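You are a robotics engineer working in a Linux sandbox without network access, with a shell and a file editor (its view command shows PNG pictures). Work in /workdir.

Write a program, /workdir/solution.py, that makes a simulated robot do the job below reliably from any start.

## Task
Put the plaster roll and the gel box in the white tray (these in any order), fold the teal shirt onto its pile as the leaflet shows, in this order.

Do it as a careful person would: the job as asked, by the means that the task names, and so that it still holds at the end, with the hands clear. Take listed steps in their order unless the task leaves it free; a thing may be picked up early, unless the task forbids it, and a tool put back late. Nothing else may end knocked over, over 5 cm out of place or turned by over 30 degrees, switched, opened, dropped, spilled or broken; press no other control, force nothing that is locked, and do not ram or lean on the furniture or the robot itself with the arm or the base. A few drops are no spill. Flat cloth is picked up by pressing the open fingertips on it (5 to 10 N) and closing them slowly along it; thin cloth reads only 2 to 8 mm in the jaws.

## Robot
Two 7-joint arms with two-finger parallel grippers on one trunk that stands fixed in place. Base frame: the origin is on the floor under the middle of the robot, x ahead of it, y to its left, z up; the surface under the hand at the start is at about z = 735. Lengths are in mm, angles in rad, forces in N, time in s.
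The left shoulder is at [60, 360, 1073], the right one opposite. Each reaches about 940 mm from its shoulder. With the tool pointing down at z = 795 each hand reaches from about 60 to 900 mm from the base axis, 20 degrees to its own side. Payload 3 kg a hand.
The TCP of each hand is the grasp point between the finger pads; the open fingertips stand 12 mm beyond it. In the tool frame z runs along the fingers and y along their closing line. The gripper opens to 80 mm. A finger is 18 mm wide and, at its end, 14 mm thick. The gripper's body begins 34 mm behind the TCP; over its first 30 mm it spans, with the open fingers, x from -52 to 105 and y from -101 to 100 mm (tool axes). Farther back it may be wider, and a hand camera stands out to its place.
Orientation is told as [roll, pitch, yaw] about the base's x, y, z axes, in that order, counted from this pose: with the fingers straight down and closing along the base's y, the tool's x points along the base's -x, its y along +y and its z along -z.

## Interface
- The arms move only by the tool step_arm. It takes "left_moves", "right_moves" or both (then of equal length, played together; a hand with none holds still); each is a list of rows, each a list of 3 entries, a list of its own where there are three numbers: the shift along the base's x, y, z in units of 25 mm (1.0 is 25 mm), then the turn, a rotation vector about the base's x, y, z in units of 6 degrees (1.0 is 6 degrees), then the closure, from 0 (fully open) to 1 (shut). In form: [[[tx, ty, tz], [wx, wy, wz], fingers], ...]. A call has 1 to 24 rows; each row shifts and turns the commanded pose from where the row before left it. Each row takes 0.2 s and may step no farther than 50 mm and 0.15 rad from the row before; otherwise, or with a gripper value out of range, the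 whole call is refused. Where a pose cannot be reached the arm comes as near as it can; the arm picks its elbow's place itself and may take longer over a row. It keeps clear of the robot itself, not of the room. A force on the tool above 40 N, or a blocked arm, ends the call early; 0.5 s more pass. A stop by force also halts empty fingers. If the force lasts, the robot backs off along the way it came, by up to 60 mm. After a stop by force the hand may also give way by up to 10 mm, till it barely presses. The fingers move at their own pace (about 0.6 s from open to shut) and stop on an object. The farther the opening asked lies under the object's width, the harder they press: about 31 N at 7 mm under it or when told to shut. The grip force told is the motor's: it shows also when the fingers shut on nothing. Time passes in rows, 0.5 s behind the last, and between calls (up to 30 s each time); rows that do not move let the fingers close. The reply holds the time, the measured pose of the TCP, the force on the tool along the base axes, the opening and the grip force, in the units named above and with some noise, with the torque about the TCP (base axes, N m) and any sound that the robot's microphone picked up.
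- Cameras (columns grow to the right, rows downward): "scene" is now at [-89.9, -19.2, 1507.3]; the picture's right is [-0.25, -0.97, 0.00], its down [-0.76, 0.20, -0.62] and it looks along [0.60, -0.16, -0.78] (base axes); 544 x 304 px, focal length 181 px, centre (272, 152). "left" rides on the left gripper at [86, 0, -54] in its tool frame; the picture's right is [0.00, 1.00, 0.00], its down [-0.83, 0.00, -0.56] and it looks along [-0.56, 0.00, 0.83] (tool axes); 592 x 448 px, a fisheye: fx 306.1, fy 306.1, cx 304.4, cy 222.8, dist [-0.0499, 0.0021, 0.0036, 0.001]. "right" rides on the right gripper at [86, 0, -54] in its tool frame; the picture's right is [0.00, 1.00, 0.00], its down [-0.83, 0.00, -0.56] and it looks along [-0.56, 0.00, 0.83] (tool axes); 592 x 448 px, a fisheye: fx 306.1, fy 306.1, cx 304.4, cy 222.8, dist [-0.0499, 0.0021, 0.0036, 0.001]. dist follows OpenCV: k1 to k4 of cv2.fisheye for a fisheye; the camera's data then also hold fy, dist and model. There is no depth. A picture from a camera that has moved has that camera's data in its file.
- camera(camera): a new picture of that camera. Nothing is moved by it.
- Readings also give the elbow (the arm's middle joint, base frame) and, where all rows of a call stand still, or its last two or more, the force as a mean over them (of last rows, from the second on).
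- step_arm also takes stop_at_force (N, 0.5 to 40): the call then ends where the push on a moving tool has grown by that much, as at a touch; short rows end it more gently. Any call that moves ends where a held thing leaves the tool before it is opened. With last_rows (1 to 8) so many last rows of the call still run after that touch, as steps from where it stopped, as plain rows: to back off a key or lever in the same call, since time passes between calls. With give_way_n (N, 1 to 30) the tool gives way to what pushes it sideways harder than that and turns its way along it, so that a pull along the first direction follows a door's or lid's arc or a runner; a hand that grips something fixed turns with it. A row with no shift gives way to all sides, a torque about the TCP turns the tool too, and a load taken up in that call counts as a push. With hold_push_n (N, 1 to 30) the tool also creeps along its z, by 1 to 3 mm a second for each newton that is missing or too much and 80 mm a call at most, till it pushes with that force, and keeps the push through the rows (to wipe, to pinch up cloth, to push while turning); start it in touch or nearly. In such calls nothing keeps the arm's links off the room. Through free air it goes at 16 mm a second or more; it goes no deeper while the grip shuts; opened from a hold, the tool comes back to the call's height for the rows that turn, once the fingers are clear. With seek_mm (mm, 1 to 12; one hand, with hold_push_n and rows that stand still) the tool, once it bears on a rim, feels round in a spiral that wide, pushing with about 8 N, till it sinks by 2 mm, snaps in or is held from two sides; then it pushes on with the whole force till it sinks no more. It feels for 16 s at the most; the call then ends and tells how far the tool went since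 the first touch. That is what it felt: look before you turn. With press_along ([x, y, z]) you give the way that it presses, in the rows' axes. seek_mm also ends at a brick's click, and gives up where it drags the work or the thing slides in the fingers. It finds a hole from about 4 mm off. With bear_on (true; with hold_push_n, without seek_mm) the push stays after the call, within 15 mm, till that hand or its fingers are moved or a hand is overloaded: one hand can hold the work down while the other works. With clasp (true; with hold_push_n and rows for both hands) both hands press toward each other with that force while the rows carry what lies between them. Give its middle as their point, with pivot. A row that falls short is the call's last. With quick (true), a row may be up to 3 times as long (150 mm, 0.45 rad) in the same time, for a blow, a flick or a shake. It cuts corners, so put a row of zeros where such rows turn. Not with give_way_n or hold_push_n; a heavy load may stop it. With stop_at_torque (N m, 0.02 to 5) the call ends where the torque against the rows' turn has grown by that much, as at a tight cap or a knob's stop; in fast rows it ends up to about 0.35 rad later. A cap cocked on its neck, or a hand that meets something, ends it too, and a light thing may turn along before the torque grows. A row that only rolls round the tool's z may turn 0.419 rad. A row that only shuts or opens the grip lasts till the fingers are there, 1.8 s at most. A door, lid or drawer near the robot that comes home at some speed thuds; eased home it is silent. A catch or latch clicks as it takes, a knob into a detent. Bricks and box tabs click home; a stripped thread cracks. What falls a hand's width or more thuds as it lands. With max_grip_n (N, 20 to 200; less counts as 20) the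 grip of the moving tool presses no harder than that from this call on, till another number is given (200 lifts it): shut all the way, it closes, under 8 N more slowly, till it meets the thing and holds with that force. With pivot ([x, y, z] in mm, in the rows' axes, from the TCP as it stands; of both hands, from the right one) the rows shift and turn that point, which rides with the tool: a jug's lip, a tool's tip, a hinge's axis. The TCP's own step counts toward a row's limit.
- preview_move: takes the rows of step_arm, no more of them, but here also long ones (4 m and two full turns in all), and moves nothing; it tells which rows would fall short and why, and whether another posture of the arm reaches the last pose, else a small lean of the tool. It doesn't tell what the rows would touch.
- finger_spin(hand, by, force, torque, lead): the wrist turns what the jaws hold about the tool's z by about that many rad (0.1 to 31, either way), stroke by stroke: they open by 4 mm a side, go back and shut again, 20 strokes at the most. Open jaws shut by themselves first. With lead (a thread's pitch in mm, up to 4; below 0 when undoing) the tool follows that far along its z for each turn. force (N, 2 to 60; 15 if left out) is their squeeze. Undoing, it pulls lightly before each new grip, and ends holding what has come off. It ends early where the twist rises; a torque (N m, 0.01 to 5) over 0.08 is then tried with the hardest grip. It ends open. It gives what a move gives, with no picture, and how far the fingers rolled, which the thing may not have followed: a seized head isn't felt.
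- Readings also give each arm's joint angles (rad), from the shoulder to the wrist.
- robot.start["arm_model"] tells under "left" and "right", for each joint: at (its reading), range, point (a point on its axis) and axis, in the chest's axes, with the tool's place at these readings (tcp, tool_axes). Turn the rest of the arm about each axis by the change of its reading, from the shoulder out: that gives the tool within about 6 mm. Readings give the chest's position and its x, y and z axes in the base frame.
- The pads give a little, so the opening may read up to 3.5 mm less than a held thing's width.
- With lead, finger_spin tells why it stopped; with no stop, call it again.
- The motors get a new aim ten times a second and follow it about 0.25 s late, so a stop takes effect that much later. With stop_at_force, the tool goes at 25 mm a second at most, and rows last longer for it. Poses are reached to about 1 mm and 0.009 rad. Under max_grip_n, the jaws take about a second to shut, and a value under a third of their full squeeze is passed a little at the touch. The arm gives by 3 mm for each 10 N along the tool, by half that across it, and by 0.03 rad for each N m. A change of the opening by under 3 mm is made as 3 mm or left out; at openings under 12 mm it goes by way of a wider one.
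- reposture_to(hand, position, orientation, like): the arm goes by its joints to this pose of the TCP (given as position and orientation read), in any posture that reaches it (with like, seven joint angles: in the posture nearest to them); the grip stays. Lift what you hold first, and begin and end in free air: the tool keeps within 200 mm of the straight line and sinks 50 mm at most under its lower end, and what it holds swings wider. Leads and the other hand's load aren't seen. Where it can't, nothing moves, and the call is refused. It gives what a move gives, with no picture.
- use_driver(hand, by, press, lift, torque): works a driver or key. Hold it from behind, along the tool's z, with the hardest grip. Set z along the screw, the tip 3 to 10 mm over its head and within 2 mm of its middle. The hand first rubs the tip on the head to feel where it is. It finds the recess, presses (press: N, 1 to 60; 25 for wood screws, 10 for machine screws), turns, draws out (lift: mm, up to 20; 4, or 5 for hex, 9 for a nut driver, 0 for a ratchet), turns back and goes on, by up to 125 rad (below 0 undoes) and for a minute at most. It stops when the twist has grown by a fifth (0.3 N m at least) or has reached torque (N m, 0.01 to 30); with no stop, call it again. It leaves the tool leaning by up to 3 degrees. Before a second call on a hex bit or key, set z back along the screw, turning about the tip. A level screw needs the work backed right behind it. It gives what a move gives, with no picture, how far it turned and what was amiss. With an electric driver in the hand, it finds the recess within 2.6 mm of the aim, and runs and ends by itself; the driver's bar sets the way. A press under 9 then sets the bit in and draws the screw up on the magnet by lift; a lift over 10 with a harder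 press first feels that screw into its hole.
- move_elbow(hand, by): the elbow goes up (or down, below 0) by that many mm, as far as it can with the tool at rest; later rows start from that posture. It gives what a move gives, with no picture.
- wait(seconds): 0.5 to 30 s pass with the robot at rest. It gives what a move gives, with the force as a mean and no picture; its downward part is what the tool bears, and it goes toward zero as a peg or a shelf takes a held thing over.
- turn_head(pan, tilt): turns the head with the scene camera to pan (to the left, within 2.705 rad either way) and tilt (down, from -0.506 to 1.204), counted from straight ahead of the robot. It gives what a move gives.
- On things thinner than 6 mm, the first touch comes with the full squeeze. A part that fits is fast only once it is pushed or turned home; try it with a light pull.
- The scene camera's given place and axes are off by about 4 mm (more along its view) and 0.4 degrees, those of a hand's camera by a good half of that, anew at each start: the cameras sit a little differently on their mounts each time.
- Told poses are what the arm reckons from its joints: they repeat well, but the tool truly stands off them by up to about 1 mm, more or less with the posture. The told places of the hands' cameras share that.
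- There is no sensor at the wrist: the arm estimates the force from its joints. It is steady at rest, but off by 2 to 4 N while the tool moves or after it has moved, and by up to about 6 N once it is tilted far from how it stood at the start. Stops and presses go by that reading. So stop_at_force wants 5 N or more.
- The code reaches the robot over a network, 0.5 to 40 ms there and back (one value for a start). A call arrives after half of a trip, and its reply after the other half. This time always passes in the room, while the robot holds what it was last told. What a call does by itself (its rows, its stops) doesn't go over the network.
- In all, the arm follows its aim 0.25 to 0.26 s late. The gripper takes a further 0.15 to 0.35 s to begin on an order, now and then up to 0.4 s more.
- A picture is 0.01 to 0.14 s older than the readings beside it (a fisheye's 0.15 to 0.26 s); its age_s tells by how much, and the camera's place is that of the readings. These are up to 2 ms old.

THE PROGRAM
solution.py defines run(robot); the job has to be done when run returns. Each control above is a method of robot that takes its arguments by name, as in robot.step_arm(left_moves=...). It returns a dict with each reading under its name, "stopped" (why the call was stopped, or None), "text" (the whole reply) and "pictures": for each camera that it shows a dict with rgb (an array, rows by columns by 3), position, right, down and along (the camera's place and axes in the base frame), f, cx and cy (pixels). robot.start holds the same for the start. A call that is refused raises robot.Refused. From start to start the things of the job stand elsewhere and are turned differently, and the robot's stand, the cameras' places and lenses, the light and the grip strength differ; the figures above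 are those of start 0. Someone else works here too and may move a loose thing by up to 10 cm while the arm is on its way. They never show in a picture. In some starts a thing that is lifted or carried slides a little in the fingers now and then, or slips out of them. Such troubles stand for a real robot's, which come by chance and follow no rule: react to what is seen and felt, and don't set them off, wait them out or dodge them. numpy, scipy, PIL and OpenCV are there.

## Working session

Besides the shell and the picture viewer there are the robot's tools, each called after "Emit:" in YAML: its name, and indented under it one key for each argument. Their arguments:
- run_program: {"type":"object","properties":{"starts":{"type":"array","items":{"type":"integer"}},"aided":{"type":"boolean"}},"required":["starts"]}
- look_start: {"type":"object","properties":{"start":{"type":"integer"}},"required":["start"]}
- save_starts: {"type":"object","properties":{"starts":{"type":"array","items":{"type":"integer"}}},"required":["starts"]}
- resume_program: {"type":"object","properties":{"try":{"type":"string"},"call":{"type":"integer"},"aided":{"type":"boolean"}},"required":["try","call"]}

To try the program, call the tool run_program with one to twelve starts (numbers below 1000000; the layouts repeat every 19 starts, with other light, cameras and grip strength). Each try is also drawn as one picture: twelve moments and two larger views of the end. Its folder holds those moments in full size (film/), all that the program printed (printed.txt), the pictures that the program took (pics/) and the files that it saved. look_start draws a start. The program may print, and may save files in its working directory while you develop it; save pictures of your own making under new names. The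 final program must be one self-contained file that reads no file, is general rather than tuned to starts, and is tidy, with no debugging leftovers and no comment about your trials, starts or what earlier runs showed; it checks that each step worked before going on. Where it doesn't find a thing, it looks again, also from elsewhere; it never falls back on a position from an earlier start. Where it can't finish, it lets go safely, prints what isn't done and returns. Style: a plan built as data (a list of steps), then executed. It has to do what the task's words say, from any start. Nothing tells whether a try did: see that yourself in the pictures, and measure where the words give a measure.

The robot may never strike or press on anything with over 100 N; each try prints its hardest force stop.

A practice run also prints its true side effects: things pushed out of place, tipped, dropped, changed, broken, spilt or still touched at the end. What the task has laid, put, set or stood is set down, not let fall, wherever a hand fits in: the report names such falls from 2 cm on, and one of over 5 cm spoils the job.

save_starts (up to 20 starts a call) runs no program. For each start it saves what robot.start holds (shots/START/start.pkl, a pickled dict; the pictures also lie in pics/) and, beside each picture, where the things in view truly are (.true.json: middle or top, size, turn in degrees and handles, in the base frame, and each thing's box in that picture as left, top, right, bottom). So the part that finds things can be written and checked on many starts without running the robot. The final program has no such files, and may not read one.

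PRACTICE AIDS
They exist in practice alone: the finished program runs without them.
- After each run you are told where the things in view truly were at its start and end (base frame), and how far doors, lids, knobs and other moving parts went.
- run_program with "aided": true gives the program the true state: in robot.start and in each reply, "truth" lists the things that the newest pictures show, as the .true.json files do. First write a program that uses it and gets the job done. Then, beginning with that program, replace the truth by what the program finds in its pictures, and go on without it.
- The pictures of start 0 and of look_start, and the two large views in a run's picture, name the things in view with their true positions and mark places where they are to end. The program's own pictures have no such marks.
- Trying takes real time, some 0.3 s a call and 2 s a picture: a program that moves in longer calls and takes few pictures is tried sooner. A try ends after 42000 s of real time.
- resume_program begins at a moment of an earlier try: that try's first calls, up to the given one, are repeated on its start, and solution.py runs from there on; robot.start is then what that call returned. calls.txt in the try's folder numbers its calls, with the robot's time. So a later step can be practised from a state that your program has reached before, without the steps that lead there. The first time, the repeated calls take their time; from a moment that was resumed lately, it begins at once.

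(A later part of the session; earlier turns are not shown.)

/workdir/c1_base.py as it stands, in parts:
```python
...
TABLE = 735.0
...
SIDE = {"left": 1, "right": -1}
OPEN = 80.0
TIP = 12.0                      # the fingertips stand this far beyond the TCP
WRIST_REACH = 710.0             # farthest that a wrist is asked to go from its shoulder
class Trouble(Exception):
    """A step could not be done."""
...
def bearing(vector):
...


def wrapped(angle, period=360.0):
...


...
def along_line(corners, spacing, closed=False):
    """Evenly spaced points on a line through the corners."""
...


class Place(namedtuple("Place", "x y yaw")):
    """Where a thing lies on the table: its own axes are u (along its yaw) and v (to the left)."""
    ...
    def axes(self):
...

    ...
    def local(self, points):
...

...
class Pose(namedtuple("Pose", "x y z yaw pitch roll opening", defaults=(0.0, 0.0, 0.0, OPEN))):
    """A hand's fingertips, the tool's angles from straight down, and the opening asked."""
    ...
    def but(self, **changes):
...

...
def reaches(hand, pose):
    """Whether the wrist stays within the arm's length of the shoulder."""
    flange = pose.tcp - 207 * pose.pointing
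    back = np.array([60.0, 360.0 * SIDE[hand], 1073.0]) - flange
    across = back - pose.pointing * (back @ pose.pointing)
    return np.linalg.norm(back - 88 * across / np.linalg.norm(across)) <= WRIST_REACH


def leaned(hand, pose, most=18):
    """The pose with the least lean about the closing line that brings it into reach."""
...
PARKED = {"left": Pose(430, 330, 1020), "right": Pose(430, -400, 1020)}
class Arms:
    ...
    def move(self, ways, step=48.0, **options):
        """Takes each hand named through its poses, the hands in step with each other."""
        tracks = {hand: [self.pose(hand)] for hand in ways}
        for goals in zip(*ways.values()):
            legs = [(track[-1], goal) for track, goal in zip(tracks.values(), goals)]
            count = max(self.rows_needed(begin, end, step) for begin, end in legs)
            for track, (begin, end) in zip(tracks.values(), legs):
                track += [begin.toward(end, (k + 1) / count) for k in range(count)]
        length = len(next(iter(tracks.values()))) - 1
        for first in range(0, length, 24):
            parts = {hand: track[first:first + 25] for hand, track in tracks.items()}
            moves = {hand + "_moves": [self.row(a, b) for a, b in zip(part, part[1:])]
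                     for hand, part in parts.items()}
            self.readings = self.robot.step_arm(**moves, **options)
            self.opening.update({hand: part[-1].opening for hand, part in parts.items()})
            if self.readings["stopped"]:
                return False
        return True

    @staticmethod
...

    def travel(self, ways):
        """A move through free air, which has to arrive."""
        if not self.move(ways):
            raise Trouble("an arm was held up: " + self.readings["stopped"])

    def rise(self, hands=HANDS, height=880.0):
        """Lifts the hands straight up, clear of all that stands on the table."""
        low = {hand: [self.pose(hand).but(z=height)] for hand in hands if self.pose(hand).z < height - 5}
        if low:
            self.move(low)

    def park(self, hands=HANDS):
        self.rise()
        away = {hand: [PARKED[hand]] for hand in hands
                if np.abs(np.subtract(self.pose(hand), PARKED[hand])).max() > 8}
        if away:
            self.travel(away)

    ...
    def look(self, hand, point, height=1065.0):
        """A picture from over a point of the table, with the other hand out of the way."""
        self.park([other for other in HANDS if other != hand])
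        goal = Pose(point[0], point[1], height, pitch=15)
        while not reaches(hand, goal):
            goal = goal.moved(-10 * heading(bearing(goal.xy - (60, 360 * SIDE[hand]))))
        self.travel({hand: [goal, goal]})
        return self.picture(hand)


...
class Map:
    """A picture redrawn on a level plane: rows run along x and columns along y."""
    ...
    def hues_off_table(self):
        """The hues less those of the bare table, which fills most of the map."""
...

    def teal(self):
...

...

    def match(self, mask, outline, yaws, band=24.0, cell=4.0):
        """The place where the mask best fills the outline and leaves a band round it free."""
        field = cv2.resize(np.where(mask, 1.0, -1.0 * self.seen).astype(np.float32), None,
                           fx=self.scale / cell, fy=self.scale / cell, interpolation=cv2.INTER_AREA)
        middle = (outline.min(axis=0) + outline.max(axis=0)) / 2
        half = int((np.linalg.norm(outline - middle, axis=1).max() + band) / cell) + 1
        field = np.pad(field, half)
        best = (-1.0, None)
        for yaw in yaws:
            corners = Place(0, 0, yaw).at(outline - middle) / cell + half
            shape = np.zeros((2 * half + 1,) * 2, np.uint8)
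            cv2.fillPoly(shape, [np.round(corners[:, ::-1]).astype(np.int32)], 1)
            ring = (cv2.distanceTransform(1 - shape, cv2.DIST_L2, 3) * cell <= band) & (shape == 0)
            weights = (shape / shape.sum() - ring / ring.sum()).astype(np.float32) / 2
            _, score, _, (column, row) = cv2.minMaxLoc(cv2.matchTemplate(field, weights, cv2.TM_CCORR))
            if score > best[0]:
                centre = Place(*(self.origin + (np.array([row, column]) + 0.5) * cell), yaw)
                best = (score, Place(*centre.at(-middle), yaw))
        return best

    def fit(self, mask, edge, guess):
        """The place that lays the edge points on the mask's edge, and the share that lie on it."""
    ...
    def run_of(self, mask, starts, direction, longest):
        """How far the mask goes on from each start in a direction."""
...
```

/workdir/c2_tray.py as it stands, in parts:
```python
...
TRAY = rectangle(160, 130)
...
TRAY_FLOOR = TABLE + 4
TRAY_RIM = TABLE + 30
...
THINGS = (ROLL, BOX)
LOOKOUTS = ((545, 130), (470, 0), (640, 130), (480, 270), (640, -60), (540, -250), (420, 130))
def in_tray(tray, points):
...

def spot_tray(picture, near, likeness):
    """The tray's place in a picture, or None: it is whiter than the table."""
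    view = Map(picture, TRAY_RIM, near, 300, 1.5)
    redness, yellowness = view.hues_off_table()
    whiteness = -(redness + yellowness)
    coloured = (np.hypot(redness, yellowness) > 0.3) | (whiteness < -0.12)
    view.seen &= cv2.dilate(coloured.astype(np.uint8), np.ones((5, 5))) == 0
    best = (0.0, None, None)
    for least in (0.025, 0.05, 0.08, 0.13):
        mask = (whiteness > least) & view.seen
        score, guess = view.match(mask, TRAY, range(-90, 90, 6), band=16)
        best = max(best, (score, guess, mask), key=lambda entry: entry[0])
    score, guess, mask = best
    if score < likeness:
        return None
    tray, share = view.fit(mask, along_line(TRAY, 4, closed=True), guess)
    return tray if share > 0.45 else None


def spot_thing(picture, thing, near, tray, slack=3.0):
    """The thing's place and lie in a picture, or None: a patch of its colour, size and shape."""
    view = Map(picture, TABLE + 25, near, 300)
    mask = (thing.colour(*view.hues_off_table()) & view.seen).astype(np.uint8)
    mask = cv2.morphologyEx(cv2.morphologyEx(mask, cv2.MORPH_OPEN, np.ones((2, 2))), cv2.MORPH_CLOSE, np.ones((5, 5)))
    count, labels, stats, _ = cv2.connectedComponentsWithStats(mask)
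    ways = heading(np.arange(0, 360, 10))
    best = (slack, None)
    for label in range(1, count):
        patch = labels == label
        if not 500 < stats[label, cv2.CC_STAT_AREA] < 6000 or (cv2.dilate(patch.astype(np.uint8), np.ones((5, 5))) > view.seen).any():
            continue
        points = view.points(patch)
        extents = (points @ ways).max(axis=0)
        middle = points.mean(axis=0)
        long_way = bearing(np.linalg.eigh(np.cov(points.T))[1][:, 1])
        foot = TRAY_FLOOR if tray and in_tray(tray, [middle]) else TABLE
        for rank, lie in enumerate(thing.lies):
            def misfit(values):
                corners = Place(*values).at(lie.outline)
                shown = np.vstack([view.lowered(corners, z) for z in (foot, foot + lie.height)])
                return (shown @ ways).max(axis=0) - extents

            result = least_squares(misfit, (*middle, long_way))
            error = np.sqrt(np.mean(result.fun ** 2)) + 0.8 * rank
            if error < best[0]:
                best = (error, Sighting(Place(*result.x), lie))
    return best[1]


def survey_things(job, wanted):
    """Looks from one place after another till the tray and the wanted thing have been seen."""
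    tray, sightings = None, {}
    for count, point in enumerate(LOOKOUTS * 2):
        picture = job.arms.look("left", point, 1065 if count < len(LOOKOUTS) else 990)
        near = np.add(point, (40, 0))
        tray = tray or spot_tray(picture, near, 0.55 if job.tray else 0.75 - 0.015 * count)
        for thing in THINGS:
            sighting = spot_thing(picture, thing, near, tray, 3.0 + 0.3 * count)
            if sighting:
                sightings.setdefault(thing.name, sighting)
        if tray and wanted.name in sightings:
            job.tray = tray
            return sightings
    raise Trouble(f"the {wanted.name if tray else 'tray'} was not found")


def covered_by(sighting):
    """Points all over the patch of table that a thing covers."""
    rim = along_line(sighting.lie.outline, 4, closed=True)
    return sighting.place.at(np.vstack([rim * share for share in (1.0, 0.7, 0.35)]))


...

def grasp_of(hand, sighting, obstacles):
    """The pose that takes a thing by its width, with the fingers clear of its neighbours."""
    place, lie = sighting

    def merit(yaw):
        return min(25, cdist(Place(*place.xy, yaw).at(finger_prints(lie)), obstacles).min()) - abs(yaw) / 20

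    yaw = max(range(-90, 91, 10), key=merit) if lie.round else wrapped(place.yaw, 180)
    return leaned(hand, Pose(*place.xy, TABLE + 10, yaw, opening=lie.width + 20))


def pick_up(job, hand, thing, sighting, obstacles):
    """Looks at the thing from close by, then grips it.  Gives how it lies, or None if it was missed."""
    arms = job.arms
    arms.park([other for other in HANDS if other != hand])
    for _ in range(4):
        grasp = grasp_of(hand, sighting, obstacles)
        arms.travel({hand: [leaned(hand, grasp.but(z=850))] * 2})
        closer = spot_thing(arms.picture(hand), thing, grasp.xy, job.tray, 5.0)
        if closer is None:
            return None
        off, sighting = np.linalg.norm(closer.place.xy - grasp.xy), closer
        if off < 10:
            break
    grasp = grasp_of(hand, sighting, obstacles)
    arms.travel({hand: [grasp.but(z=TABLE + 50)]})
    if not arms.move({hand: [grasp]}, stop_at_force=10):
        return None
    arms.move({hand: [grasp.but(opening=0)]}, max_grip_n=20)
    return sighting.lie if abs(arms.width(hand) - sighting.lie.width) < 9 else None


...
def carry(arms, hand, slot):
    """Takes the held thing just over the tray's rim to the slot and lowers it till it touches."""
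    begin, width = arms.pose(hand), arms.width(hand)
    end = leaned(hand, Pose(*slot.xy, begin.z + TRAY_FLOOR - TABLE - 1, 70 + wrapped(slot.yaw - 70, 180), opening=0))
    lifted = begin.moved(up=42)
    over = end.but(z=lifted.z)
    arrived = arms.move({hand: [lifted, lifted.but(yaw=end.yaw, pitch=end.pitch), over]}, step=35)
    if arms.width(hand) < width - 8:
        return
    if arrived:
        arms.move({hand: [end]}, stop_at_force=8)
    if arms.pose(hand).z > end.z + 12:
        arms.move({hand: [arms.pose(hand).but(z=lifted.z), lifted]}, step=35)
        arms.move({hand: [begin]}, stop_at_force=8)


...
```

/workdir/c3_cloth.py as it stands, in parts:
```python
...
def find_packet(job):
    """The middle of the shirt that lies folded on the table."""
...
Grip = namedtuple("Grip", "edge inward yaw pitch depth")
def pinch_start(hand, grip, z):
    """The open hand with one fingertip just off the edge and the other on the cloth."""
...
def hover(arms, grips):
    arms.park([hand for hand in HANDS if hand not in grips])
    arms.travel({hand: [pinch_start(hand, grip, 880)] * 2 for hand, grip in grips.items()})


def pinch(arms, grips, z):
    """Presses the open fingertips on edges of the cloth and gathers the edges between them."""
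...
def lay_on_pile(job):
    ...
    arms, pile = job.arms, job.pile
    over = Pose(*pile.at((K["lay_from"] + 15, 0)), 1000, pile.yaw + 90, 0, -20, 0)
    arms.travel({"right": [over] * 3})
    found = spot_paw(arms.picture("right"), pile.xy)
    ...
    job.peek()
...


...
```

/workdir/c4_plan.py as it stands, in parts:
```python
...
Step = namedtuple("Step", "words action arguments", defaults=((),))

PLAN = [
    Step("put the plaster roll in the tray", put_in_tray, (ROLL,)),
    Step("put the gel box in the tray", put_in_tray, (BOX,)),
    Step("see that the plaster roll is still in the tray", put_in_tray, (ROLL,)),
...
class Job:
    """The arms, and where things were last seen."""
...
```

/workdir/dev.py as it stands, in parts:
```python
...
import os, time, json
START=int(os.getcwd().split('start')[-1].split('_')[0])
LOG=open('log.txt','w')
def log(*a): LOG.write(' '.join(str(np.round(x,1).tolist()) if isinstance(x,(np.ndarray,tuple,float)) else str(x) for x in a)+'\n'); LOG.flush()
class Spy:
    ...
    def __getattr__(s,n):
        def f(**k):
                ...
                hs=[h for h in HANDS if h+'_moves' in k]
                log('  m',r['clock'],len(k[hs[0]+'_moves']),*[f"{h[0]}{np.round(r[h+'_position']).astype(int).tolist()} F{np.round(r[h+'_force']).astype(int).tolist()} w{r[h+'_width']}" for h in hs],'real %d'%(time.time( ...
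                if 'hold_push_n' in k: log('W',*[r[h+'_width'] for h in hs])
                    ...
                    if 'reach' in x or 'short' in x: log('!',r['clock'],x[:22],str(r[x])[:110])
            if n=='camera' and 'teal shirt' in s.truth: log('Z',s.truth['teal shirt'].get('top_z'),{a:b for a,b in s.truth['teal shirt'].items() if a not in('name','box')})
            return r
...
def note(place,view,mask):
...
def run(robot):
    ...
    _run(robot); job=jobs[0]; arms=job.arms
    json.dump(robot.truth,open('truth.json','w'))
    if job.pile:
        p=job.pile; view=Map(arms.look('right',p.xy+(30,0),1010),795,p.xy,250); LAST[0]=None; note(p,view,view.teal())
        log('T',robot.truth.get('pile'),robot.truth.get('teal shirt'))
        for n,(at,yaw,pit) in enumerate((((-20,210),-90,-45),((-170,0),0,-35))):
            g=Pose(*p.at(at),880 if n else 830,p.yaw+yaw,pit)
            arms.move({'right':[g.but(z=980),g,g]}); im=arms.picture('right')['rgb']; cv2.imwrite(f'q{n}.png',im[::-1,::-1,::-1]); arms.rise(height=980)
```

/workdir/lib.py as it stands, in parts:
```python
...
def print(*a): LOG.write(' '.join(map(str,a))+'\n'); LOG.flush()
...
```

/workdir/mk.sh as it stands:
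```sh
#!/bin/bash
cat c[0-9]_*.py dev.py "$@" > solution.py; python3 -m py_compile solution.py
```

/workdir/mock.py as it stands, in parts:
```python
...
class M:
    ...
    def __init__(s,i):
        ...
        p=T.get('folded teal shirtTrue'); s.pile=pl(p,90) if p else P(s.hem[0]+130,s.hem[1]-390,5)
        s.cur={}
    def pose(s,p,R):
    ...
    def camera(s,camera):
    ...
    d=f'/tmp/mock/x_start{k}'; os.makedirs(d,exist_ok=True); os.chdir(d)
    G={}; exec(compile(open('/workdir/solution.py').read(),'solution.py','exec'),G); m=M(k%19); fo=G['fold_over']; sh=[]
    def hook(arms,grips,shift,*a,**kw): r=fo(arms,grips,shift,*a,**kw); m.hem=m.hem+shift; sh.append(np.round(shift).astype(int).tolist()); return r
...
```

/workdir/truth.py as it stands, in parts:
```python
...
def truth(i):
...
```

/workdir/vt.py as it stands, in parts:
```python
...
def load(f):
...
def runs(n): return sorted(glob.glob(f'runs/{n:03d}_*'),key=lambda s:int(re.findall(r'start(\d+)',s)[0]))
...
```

View /workdir/v/a.png

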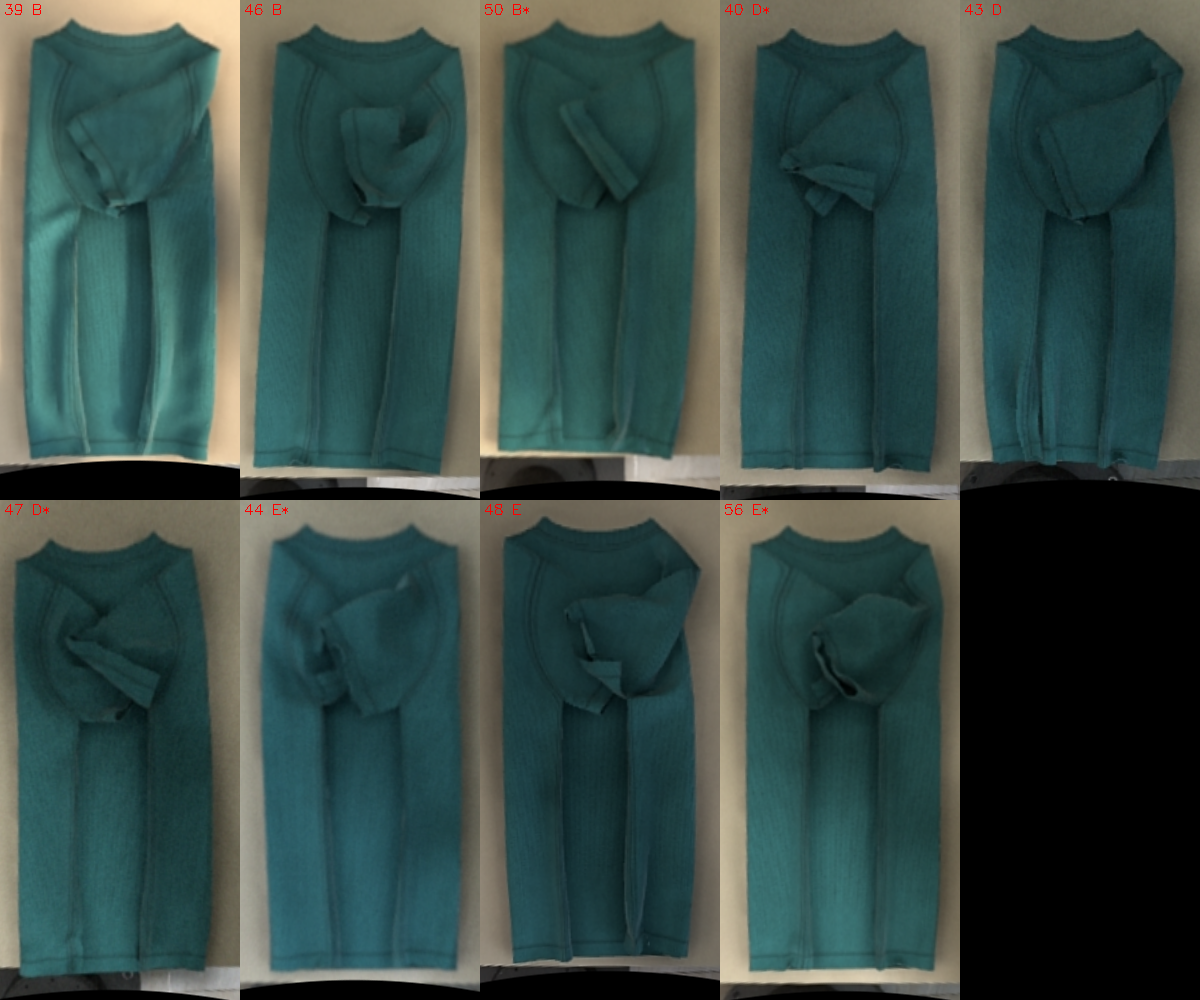

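```bash
cd /workdir
python3 - <<'E'
s=open('c1_base.py').read()
s=s.replace('''            if self.readings["stopped"]:
                return False
        return True
''','''            if self.readings["stopped"] or any(np.linalg.norm(self.pose(hand).xy - part[-1].xy) > 12
                                               for hand, part in parts.items()):
                return False
        return True
''')
a=s.index("    def travel(self"); b=s.index("    def rise(self")
s=s[:a]+'''    def untwist(self, hand):
        """Brings an arm whose joints have wound up back to its plain posture, elbow up."""
        joints, pose = self.readings[hand + "_joint angles"], self.pose(hand)
        if abs(joints[2]) < 0.7 and abs(joints[4]) < 1.0:
            return
        way = SIDE[hand] * np.radians(bearing(pose.xy - SHOULDER[hand][:2]))
        plain = [-way, 0.2, 0.0, 2.0, 0.0, 1.0, SIDE[hand] * np.radians(pose.yaw) - way]
        try:
            self.readings = self.robot.reposture_to(hand=hand, position=list(self.readings[hand + "_position"]),
                                                    orientation=list(self.readings[hand + "_orientation"]),
                                                    like=[float(angle) for angle in plain])
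        except self.robot.Refused:
            pass

    def travel(self, goals, rest=0):
        """A move high through free air, which has to arrive, with some still rows at its end."""
        for _ in range(3):
            arrived = self.move({hand: [goal] * (1 + rest) for hand, goal in goals.items()})
            if self.readings["stopped"]:
                self.rise(height=950)
            for hand in goals:
                self.untwist(hand)
            if arrived:
                return
        raise Trouble("an arm could not get where it had to go")

'''+s[b:]
s=s.replace("away = {hand: [PARKED[hand]] for","away = {hand: PARKED[hand] for")
s=s.replace("self.travel({hand: [goal, goal]})","self.travel({hand: goal}, rest=4)")
s=s.replace("goal.xy - (60, 360 * SIDE[hand])","goal.xy - SHOULDER[hand][:2]").replace("np.array([60.0, 360.0 * SIDE[hand], 1073.0]) - flange","SHOULDER[hand] - flange")
s=s.replace('''OPEN = 80.0
''','''SHOULDER = {hand: np.array([60.0, 360.0 * side, 1073.0]) for hand, side in SIDE.items()}
OPEN = 80.0
''')
s=s.replace("def match(self, mask, outline, yaws, band=24.0, cell=4.0):","def match(self, mask, outline, yaws, band=24.0, within=1000.0, cell=4.0):")
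s=s.replace('''        field = np.pad(field, half)
''','''        off_centre = np.hypot(*(np.indices(field.shape) + 0.5 - len(field) / 2)) * cell
        field = np.pad(field, half)
''')
s=s.replace('''            _, score, _, (column, row) = cv2.minMaxLoc(cv2.matchTemplate(field, weights, cv2.TM_CCORR))
''','''            scores = cv2.matchTemplate(field, weights, cv2.TM_CCORR)
            _, score, _, (column, row) = cv2.minMaxLoc(scores, np.uint8(off_centre <= within))
''')
open('c1_base.py','w').write(s)

s=open('c2_tray.py').read()
a=s.index("def spot_tray("); b=s.index("def spot_thing(")
s=s[:a]+'''def spot_tray(picture, near, within, yaws=range(-90, 90, 6)):
    """How much like the tray the best patch that is whiter than the table looks, and its place."""
    view = Map(picture, TRAY_RIM, near, 300, 1.5)
    redness, yellowness = view.hues_off_table()
    whiteness = -(redness + yellowness)
    coloured = (np.hypot(redness, yellowness) > 0.3) | (whiteness < -0.12)
    view.seen &= cv2.dilate(coloured.astype(np.uint8), np.ones((5, 5))) == 0
    best = (-1.0, None, None)
    for least in (0.025, 0.05, 0.08, 0.13):
        mask = (whiteness > least) & view.seen
        best = max(best, (*view.match(mask, TRAY, yaws, 16, within), mask), key=lambda entry: entry[0])
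    score, guess, mask = best
    tray, share = view.fit(mask, along_line(TRAY, 4, closed=True), guess)
    return score * (share > 0.45), tray


def follow_tray(picture, tray):
    """The tray's place now.  With things in it, it shows less clearly, so only a plain move counts."""
    stayed, _ = spot_tray(picture, tray.xy, 6, [tray.yaw])
    moved, there = spot_tray(picture, tray.xy, 130)
    return there if moved > max(0.6, stayed + 0.08) else tray


'''+s[b:]
a=s.index("def survey_things("); b=s.index("def covered_by(")
s=s[:a]+'''def find_tray(job):
    for height, likeness in ((1065, 0.72), (990, 0.66)):
        for point in LOOKOUTS:
            score, tray = spot_tray(job.arms.look("left", point, height), np.add(point, (40, 0)), 220)
            if score > likeness:
                job.tray = tray
                return
    raise Trouble("the tray was not found")


def survey_things(job, wanted):
    """Looks from one place after another till the wanted thing has been seen."""
    sightings = {}
    for count, point in enumerate(LOOKOUTS * 2):
        picture = job.arms.look("left", point, 1065 if count < len(LOOKOUTS) else 990)
        if count == 0:
            job.tray = follow_tray(picture, job.tray)
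        for thing in THINGS:
            sighting = spot_thing(picture, thing, np.add(point, (40, 0)), job.tray, 3.0 + 0.3 * count)
            if sighting:
                sightings.setdefault(thing.name, sighting)
        if wanted.name in sightings:
            return sightings
    raise Trouble(f"the {wanted.name} was not found")


'''+s[b:]
s=s.replace("TRAY_FLOOR if tray and in_tray(tray, [middle])","TRAY_FLOOR if in_tray(tray, [middle])")
s=s.replace('arms.travel({hand: [leaned(hand, grasp.but(z=850))] * 2})','arms.travel({hand: leaned(hand, grasp.but(z=860))}, rest=4)')
s=s.replace('''    arms.travel({hand: [grasp.but(z=TABLE + 50)]})
    if not arms.move({hand: [grasp]}, stop_at_force=10):''','''    if not (arms.move({hand: [grasp.but(z=TABLE + 50)]}) and arms.move({hand: [grasp]}, stop_at_force=10)):''')
s=s.replace('''    end = leaned(hand, Pose(*slot.xy, begin.z + TRAY_FLOOR - TABLE - 1, 70 + wrapped(slot.yaw - 70, 180), opening=0))
''','''    end = leaned(hand, Pose(*slot.xy, begin.z + TRAY_FLOOR - TABLE - 1, easy_yaw(hand, slot.yaw), opening=0))
''')
s=s.replace('''def grasp_of(''','''def easy_yaw(hand, yaw):
    """Of the two tool yaws that close along the same line, the one well within the wrist's range."""
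    middle = -45 * SIDE[hand]
    return middle + wrapped(yaw - middle, 180)


def grasp_of(''')
s=s.replace('''    yaw = max(range(-90, 91, 10), key=merit) if lie.round else wrapped(place.yaw, 180)
    return leaned(hand, Pose(*place.xy, TABLE + 10, yaw, opening''','''    yaw = max(range(-90, 91, 10), key=merit) if lie.round else place.yaw
    return leaned(hand, Pose(*place.xy, TABLE + 10, easy_yaw(hand, yaw), opening''')
open('c2_tray.py','w').write(s)

s=open('c4_plan.py').read()
s=s.replace('PLAN = [\n','PLAN = [\n    Step("find the tray", find_tray),\n')
open('c4_plan.py','w').write(s)

s=open('c3_cloth.py').read()
s=s.replace("arms.travel({hand: [pinch_start(hand, grip, 880)] * 2 for hand, grip in grips.items()})","arms.travel({hand: pinch_start(hand, grip, 880) for hand, grip in grips.items()}, rest=3)")
s=s.replace('arms.travel({"right": [over] * 3})','arms.move({"right": [over] * 4})')
open('c3_cloth.py','w').write(s)
s=open('dev.py').read()
s=s.replace('''w{r[h+'_width']}" for h in hs]''','''w{r[h+'_width']} q{np.round(r[h+'_joint angles'],1)[[0,1,2,4,6]].tolist()}".replace(', ',',') for h in hs]''')
s=s.replace("            if n=='camera' and","            if n=='reposture_to': log('R',r['clock'],k['hand'],np.array(r[k['hand']+'_joint angles']))\n            if n=='camera' and")
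open('dev.py','w').write(s)
E
python3 - <<'E'
import os; os.chdir('/workdir')
from vt import *
for d in runs(10):
    T=json.load(open(d+'/truth.json'))['white tray']; fs=[p for p in map(load,sorted(glob.glob(d+'/pics/*_left.png'))[1:]) if abs(p['position'][1]-130)<8 and p['position'][2]>1130 and 480<p['position'][0]<510]
    sc,tr=spot_tray(fs[0],(585,130),220); o=[d[-2:],round(sc,2),np.round(tr.xy-T['centre'][:2])]
    for p in fs[1:5]:
        t2=follow_tray(p,tr); t3=follow_tray(p,tr.moved((50,-60))); o+=['|',np.round(t2.xy-T['centre'][:2]),np.round(t3.xy-T['centre'][:2])]
    print(*o)
E
grep -n camera runs/010_start40/calls.txt | sed -n '14,24p' | tr '\n' ';'; grep -A3 '^pile' runs/010_start40/log.txt | cut -c1-100
```

```text
56:56 92.8 s camera;58:58 96.6 s camera;66:66 119.0 s camera;68:68 120.3 s camera;70:70 123.7 s camera;72:72 127.9 s camera;77:77 140.9 s camera;79:79 144.8 s camera;80:80 144.8 s camera;83:83 150.2 s camera;85:85 151.2 s camera;pile [526.7, -563.3, -10.3] 768.6
  m 123.7 10 r[656, -154, 1022] F[2, -2, 0] w80.0 real 1450
Z 768.0 {'centre': [640.0, -159.0, 747.0], 'corners': [[757.0, -241.0, 740.0], [754.0, -75.0, 746.0]
P [643.9, -160.5, 0.3] ext [[-108.0, 117.0], [-97.0, 95.0]]Traceback (most recent call last):
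  File "<stdin>", line 5, in <module>
IndexError: list index out of range
```

```bash
cd /workdir && python3 - <<'E'
from vt import *
for d in runs(10):
    T=json.load(open(d+'/truth.json'))['white tray']; fs=[p for p in map(load,sorted(glob.glob(d+'/pics/*_left.png'))[1:]) if abs(p['position'][1]-130)<8 and p['position'][2]>1130 and 465<p['position'][0]<500]
    sc,tr=spot_tray(fs[0],(585,130),220); o=[d[-2:],round(sc,2),np.round(tr.xy-T['centre'][:2]).astype(int)]
    for p in fs[2:4]:
        t2=follow_tray(p,tr); t3=follow_tray(p,tr.moved((50,-60))); o+=['|',np.round(t2.xy-T['centre'][:2]).astype(int),np.round(t3.xy-T['centre'][:2]).astype(int)]
    print(*o)
s=open('dev.py').read()
s=s.replace("START=int(os.getcwd().split('start')[-1].split('_')[0])","import re\nRUN=int((re.findall(r'/(\\d\\d\\d)_',os.getcwd()) or [0])[-1]); START=int((re.findall(r'start(\\d+)',os.getcwd()) or [0])[-1])")
a=s.index("    json.dump(robot.truth,open('truth.json','w'))")
s=s[:a]+'''    json.dump(robot.truth,open('truth.json','w'))
    if job.pile: views(robot,job)
def views(robot,job):
    arms=job.arms; p=job.pile; arms.rise(height=960); view=Map(arms.look('right',p.xy+(30,0),1010),800,p.xy,250); LAST[0]=None; note(p,view,view.teal())
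    t=robot.truth.get('teal shirt'); q=robot.truth.get('pile')
    if t and q:
        Q=Place(*q['centre'][:2],q['yaw']+90); L=lambda a:np.round(Q.local(np.array(a)[...,:2])).astype(int).tolist()
        log('T top',t['top_z'],'corners',L(t['corners']),'neck',L(t['neck']),'hem',L(t['own_corners'][:2]),'pile moved',np.round(Q.xy-p.xy))
    for n,(at,yaw,pit) in enumerate((((-20,200),-90,-45),((-150,0),0,-25))):
        g=Pose(*p.at(at),850 if n else 830,p.yaw+yaw,pit)
        arms.move({'right':[g.but(z=980),g,g]}); im=arms.picture('right')['rgb']; cv2.imwrite(f'q{n}.png',im[::-1,::-1,::-1]); arms.rise(height=980)
'''
open('dev.py','w').write(s)
E
cat > er.py <<'E'
def end_flip(job,V):
    arms=job.arms; sight=find_packet(job); packet,f=sight.place,sight.place.axes[0]; pile=job.pile
    back=np.median(sight.view.run_of(sight.mask,packet.at([(0,v) for v in range(-20,21,5)]),-f,200))
    grips={'right':Grip(packet.at((-back,0)),f,packet.yaw+90,0,V.get('depth',40))}
    hover(arms,grips); pinch(arms,grips,TABLE+16); held=arms.pose('right')
    arms.move({'right':[held.moved(3*f,10),held.moved(90*f,150),held.moved(150*f).but(z=1000)]},step=30)
    P=lambda u,z,r,o=0:Pose(*pile.at((u,0)),z,pile.yaw-90,0,r,o)
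    arms.move({'right':[P(V['way'][0][0]+25,1000,V['way'][0][2])]}); arms.move({'right':[P(*w) for w in V['way']]},step=22)
    job.peek(); u,z,r=V['way'][-1]
    arms.move({'right':[P(u-a,z+b,r,o) for o,a,b in((12,2,2),(24,5,5),(24,12,6),(24,26,8),(24,45,14),(24,60,100))]})
def side_flip(job,V):
    arms=job.arms; sight=find_packet(job); packet,l=sight.place,sight.place.axes[1]; pile=job.pile
    out=np.median(sight.view.run_of(sight.mask,packet.at([(u,0) for u in range(-20,21,5)]),l,200))
    w,r=V.get('w',52),V.get('r',25); c,s=np.cos(np.radians(r)),np.sin(np.radians(r))
    def G(outer,o,dz=0): return Pose(*packet.at((0,outer-o/2*c)),TABLE+4+14*s+o/2*s+dz,packet.yaw,0,-r,o)
    a=G(out+6,w); arms.travel({'right':a.but(z=880)},rest=1); arms.move({'right':[a.moved(up=40),a.moved(up=4)]})
    arms.move({'right':[a.moved(up=4)]*3+[G(out+6-V.get('in',30)*min(1,k/8),w*max(0,1-k/8),4+V.get('rise',6)*min(1,k/8)) for k in range(1,11)]},hold_push_n=7,press_along=[0,0,-1])
    held=arms.pose('right')
    arms.move({'right':[held.moved(-3*l,10),held.moved(-70*l,130,roll=0),held.moved(-120*l,roll=0).but(z=975)]},step=30); job.peek()
    P=lambda v,z,r,o=0:Pose(*pile.at((0,v)),z,pile.yaw,0,r,o)
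    arms.move({'right':[P(V['way'][0][0]+25,975,V['way'][0][2])]*2}); arms.move({'right':[P(*w) for w in V['way']]},step=22)
    job.peek(); u,z,r=V['way'][-1]
    arms.move({'right':[P(u-a,z+b,r,o) for o,a,b in((14,2,2),(30,5,6),(30,12,7),(30,26,9),(30,45,15),(30,60,100))]})
def run(robot):
    robot=Spy(robot); job=Job(robot); job.note=note; job.peek=lambda:robot.camera(camera='right')
    job.pile=Place(*PILE); job.shirt=Place(*SHIRT); V=VAR[RUN]; log('#',V); V['f'](job,V); views(robot,job)
E
cat > e.py <<'E'
PILE=(530,-563,-10); SHIRT=(314,-160,0)
VAR={11:dict(f=end_flip,way=[(114,960,20),(-55,808,37),(-88,788,40)]),
     12:dict(f=side_flip,way=[(100,935,15),(-45,815,30),(-72,797,35)]),
     13:dict(f=end_flip,way=[(120,970,20),(95,905,25),(30,835,30),(-45,800,35),(-88,790,35)])}
VAR[0]=VAR[12]
E
./mk.sh er.py e.py; python3 - <<'E'
import re
s=open('/workdir/mock.py').read()
s=s.replace("m=M(k%19); fo","m=M(k%19); m.n=int(os.environ.get('N',0)); m.hem=np.array(G['SHIRT'][:2],float) if m.n else m.hem; G['RUN']=int(os.environ.get('RUN',0)); fo")
s=s.replace("        s.cur={}","        for h in('left','right'): s.r[h+'_joint angles']=[0]*7")
open('/workdir/mock.py','w').write(s)
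E
for r in 11 12; do N=3 RUN=$r python3 mock.py 40; done
```

```text
39 0.84 [-2 -1] | [-2 -1] [-2 -1] | [-2 -1] [-1 -1]
40 0.92 [-2 -1] | [-2 -1] [-1 -2] | [-2 -1] [-2 -2]
41 0.8 [-1  0] | [-1  0] [0 1] | [-1  0] [ 49 -60]
42 0.93 [ 4 -4] | [ 4 -4] [ 4 -5] | [ 4 -4] [ 5 -4]
43 0.92 [ 0 -3] | [ 0 -3] [ 0 -3] | [ 0 -3] [ 2 -3]
44 0.97 [ 2 -1] | [ 2 -1] [ 3 -1] | [ 2 -1] [ 5 -2]
46 0.92 [-3 -2] | [-3 -2] [-4 -2] | [-3 -2] [-3 -2]
47 0.93 [-7  2] | [-7  2] [-6  1] | [-7  2] [-7  4]
48 0.9 [ 1 -4] | [ 1 -4] [ 1 -4] | [ 1 -4] [ 4 -2]
50 0.85 [-4 -3] | [-4 -3] [-4 -3] | [-4 -3] [ 46 -63]
54 0.83 [0 0] | [0 0] [2 0] | [0 0] [ 50 -60]
56 0.9 [-2  0] | [-2  0] [-2  0] | [-2  0] [1 2]
40 42s 4 5 [] {} 
40 34s 4 6 [] {} 
```

Emit:
resume_program:
  try: "010_start40"
  call: 70
  aided: true

```text
start 40: the program ran to its end; ended at 175 s after 22 calls; force stops 0; side effects: none; picture: runs/011_start40/film.png
truly, at the start (base frame, mm): plaster roll middle [379.0, 72.0, 747.0], turned -92.0 degrees; shirt tray top [488.0, 260.0, 739.0], turned -86.0 degrees; gel box middle [526.0, 75.0, 748.0], turned 27.0 degrees; teal shirt middle [611.0, -150.0, 737.0], its own corners (two of the hem, then the upper outer ends) [[379.0, -317.0, 737.0], [380.0, 16.0, 737.0], [726.0, 102.0, 738.0], [726.0, -403.0, 738.0]], the middle of its top edge [814.0, -150.0, 737.0], 100% lying open; white tray middle [488.0, 260.0, 750.0], turned -86.0 degrees; red tape gun middle [539.0, 454.0, 764.0], turned 10.0 degrees; folded teal shirt middle [530.0, -563.0, 766.0], turned -100.0 degrees; folded teal shirt middle [527.0, -575.0, 745.0], turned -103.0 degrees
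truly, at the end (base frame, mm): plaster roll middle [526.0, 261.0, 751.0], turned -87.0 degrees; shirt tray top [488.0, 260.0, 739.0], turned -86.0 degrees; gel box middle [457.0, 255.0, 752.0], turned 94.0 degrees; teal shirt middle [541.0, -565.0, 798.0], its own corners (two of the hem, then the upper outer ends) [[587.0, -541.0, 789.0], [584.0, -618.0, 786.0], [613.0, -559.0, 786.0], [575.0, -627.0, 791.0]], the middle of its top edge [635.0, -579.0, 796.0], 24% lying open; folded teal shirt middle [530.0, -563.0, 766.0], turned -100.0 degrees; folded teal shirt middle [526.0, -575.0, 745.0], turned -103.0 degrees; white tray middle [488.0, 260.0, 750.0], turned -86.0 degrees; red tape gun middle [539.0, 454.0, 764.0], turned 10.0 degrees; brown carton right bottom flap middle [423.0, 660.0, 739.0], turned to -0.0 degrees (shut 90.0, open 0.0); brown carton right wall middle [505.0, 660.0, 739.0], turned to 2.0 degrees (shut 90.0, open 0.0)
truly, parts that move: brown carton right wall turns from 90 (shut) to 0 (open) degrees: 2 at the start, 2 to 2 on the way, 2 at the end; brown carton right top flap turns from 90 (shut) to 0 (open) degrees: -0 at the start, -0 to -0 on the way, -0 at the end; brown carton right bottom flap turns from 90 (shut) to 0 (open) degrees: -0 at the start, -0 to -0 on the way, -0 at the end; brown carton back wall turns from 90 (shut) to 0 (open) degrees: 178 at the start, 178 to 178 on the way, 178 at the end; brown carton back top flap turns from 90 (shut) to 0 (open) degrees: 0 at the start, 0 to 0 on the way, 0 at the end; brown carton back bottom flap turns from 90 (shut) to 0 (open) degrees: 0 at the start, 0 to 0 on the way, 0 at the end
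```

Emit:
resume_program:
  try: "010_start40"
  call: 70
  aided: true

```text
start 40: the program ran to its end; ended at 164 s after 21 calls; force stops 0; side effects: none; picture: runs/012_start40/film.png
truly, at the start (base frame, mm): plaster roll middle [379.0, 72.0, 747.0], turned -92.0 degrees; shirt tray top [488.0, 260.0, 739.0], turned -86.0 degrees; gel box middle [526.0, 75.0, 748.0], turned 27.0 degrees; teal shirt middle [611.0, -150.0, 737.0], its own corners (two of the hem, then the upper outer ends) [[379.0, -317.0, 737.0], [380.0, 16.0, 737.0], [726.0, 102.0, 738.0], [726.0, -403.0, 738.0]], the middle of its top edge [814.0, -150.0, 737.0], 100% lying open; white tray middle [488.0, 260.0, 750.0], turned -86.0 degrees; red tape gun middle [539.0, 454.0, 764.0], turned 10.0 degrees; folded teal shirt middle [530.0, -563.0, 766.0], turned -100.0 degrees; folded teal shirt middle [527.0, -575.0, 745.0], turned -103.0 degrees
truly, at the end (base frame, mm): plaster roll middle [526.0, 261.0, 751.0], turned -87.0 degrees; shirt tray top [488.0, 260.0, 739.0], turned -86.0 degrees; gel box middle [457.0, 255.0, 752.0], turned 94.0 degrees; teal shirt middle [518.0, -526.0, 780.0], its own corners (two of the hem, then the upper outer ends) [[599.0, -468.0, 737.0], [588.0, -601.0, 782.0], [537.0, -496.0, 799.0], [600.0, -411.0, 736.0]], the middle of its top edge [612.0, -517.0, 778.0], 33% lying open; folded teal shirt middle [530.0, -571.0, 766.0], turned -99.0 degrees; folded teal shirt middle [527.0, -579.0, 745.0], turned -102.0 degrees; white tray middle [488.0, 260.0, 750.0], turned -86.0 degrees; red tape gun middle [539.0, 454.0, 764.0], turned 10.0 degrees; brown carton right bottom flap middle [423.0, 660.0, 739.0], turned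 to -0.0 degrees (shut 90.0, open 0.0); brown carton right wall middle [505.0, 660.0, 739.0], turned to 2.0 degrees (shut 90.0, open 0.0)
truly, parts that move: brown carton right bottom flap turns from 90 (shut) to 0 (open) degrees: -0 at the start, -0 to -0 on the way, -0 at the end; brown carton right wall turns from 90 (shut) to 0 (open) degrees: 2 at the start, 2 to 2 on the way, 2 at the end
```

Emit:
resume_program:
  try: "010_start40"
  call: 70
  aided: true

```text
start 40: the program ran to its end; ended at 171 s after 20 calls; force stops 0; side effects: none; picture: runs/013_start40/film.png
truly, at the start (base frame, mm): plaster roll middle [379.0, 72.0, 747.0], turned -92.0 degrees; shirt tray top [488.0, 260.0, 739.0], turned -86.0 degrees; gel box middle [526.0, 75.0, 748.0], turned 27.0 degrees; teal shirt middle [611.0, -150.0, 737.0], its own corners (two of the hem, then the upper outer ends) [[379.0, -317.0, 737.0], [380.0, 16.0, 737.0], [726.0, 102.0, 738.0], [726.0, -403.0, 738.0]], the middle of its top edge [814.0, -150.0, 737.0], 100% lying open; white tray middle [488.0, 260.0, 750.0], turned -86.0 degrees; red tape gun middle [539.0, 454.0, 764.0], turned 10.0 degrees; folded teal shirt middle [530.0, -563.0, 766.0], turned -100.0 degrees; folded teal shirt middle [527.0, -575.0, 745.0], turned -103.0 degrees
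truly, at the end (base frame, mm): plaster roll middle [526.0, 261.0, 751.0], turned -87.0 degrees; shirt tray top [488.0, 260.0, 739.0], turned -86.0 degrees; gel box middle [457.0, 255.0, 752.0], turned 94.0 degrees; teal shirt middle [537.0, -568.0, 798.0], its own corners (two of the hem, then the upper outer ends) [[616.0, -530.0, 780.0], [568.0, -604.0, 788.0], [604.0, -571.0, 777.0], [556.0, -621.0, 799.0]], the middle of its top edge [622.0, -618.0, 791.0], 24% lying open; folded teal shirt middle [530.0, -563.0, 766.0], turned -100.0 degrees; folded teal shirt middle [527.0, -575.0, 745.0], turned -103.0 degrees; white tray middle [488.0, 260.0, 750.0], turned -86.0 degrees; red tape gun middle [539.0, 454.0, 764.0], turned 10.0 degrees; brown carton right bottom flap middle [423.0, 660.0, 739.0], turned to -0.0 degrees (shut 90.0, open 0.0); brown carton right wall middle [505.0, 660.0, 739.0], turned to 2.0 degrees (shut 90.0, open 0.0)
truly, parts that move: brown carton right bottom flap turns from 90 (shut) to 0 (open) degrees: -0 at the start, -0 to -0 on the way, -0 at the end; brown carton right wall turns from 90 (shut) to 0 (open) degrees: 2 at the start, 2 to 2 on the way, 2 at the end
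```

```bash
cd /workdir && cat > rs.py <<'E'
# rs.py RUN... : one row per resumed run: laid (still held), top view, two side views
import sys,glob,cv2,numpy as np
rows=[]
for n in sys.argv[1:]:
  for d in sorted(glob.glob(f'runs/{int(n):03d}_*')):
    R=sorted(glob.glob(d+'/pics/*_right.png')); H=260; fit=lambda im:cv2.resize(im,(im.shape[1]*H//im.shape[0],H),interpolation=cv2.INTER_AREA)
    ims=[fit(cv2.imread(R[-4])),fit(cv2.imread(sorted(glob.glob(d+'/p[0-9]*.png'))[-1]))]+[fit(cv2.imread(d+f'/q{k}.png')[130:420,130:480]) for k in(0,1)]
    im=np.hstack(ims); im=np.clip(255*(im/np.percentile(im,97)*.9)**.75,0,255).astype(np.uint8); cv2.putText(im,d[5:],(3,14),0,.5,(0,0,255),1); rows.append(im)
    print(d[5:],*[l.strip()[:200] for l in open(d+'/log.txt') if l[0] in 'WT!R'],sep='; ')
cv2.imwrite('v/a.png',np.vstack(rows))
E
python3 rs.py 11 12 13; tail -1 runs/013*/log.txt
```

```text
011_start40; R 127.4 right [0.3, 0.5, -0.0, 1.4, 0.1, 1.4, 0.3]; W 7.7; ! 153.5 right hand out of reac row 5 (row 5: joint 5, 6 at its end (1 is at the shoulder); short by 13.0 mm and 0.122 rad); R 157.3 right [-0.4, -0.4, -0.2, 2.8, 0.8, 0.5, 0.1]; T top 839.0 corners [[122, 48], [-71, 86], [-72, -86], [127, -54]] neck [106, 2] hem [[52, 32], [63, -45]] pile moved [0.0, 0.0]
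012_start40; R 127.6 right [0.3, 0.5, 0.0, 1.4, 0.1, 1.4, 0.3]; W 7.7; T top 814.0 corners [[15, 220], [-88, 141], [-105, -79], [76, -65]] neck [73, 66] hem [[52, 113], [62, -21]] pile moved [0.0, -8.0]
013_start40; R 127.4 right [0.3, 0.5, 0.0, 1.4, 0.1, 1.4, 0.3]; W 4.4; T top 830.0 corners [[114, 45], [-81, 86], [-74, -91], [116, -83]] neck [100, -38] hem [[79, 47], [45, -34]] pile moved [0.0, 0.0]
  m 171.4 3 r[377,-537,991] F[1,1,-2] w80.0 q[2.0,0.8,-2.4,1.1,-1.2] real 561
```

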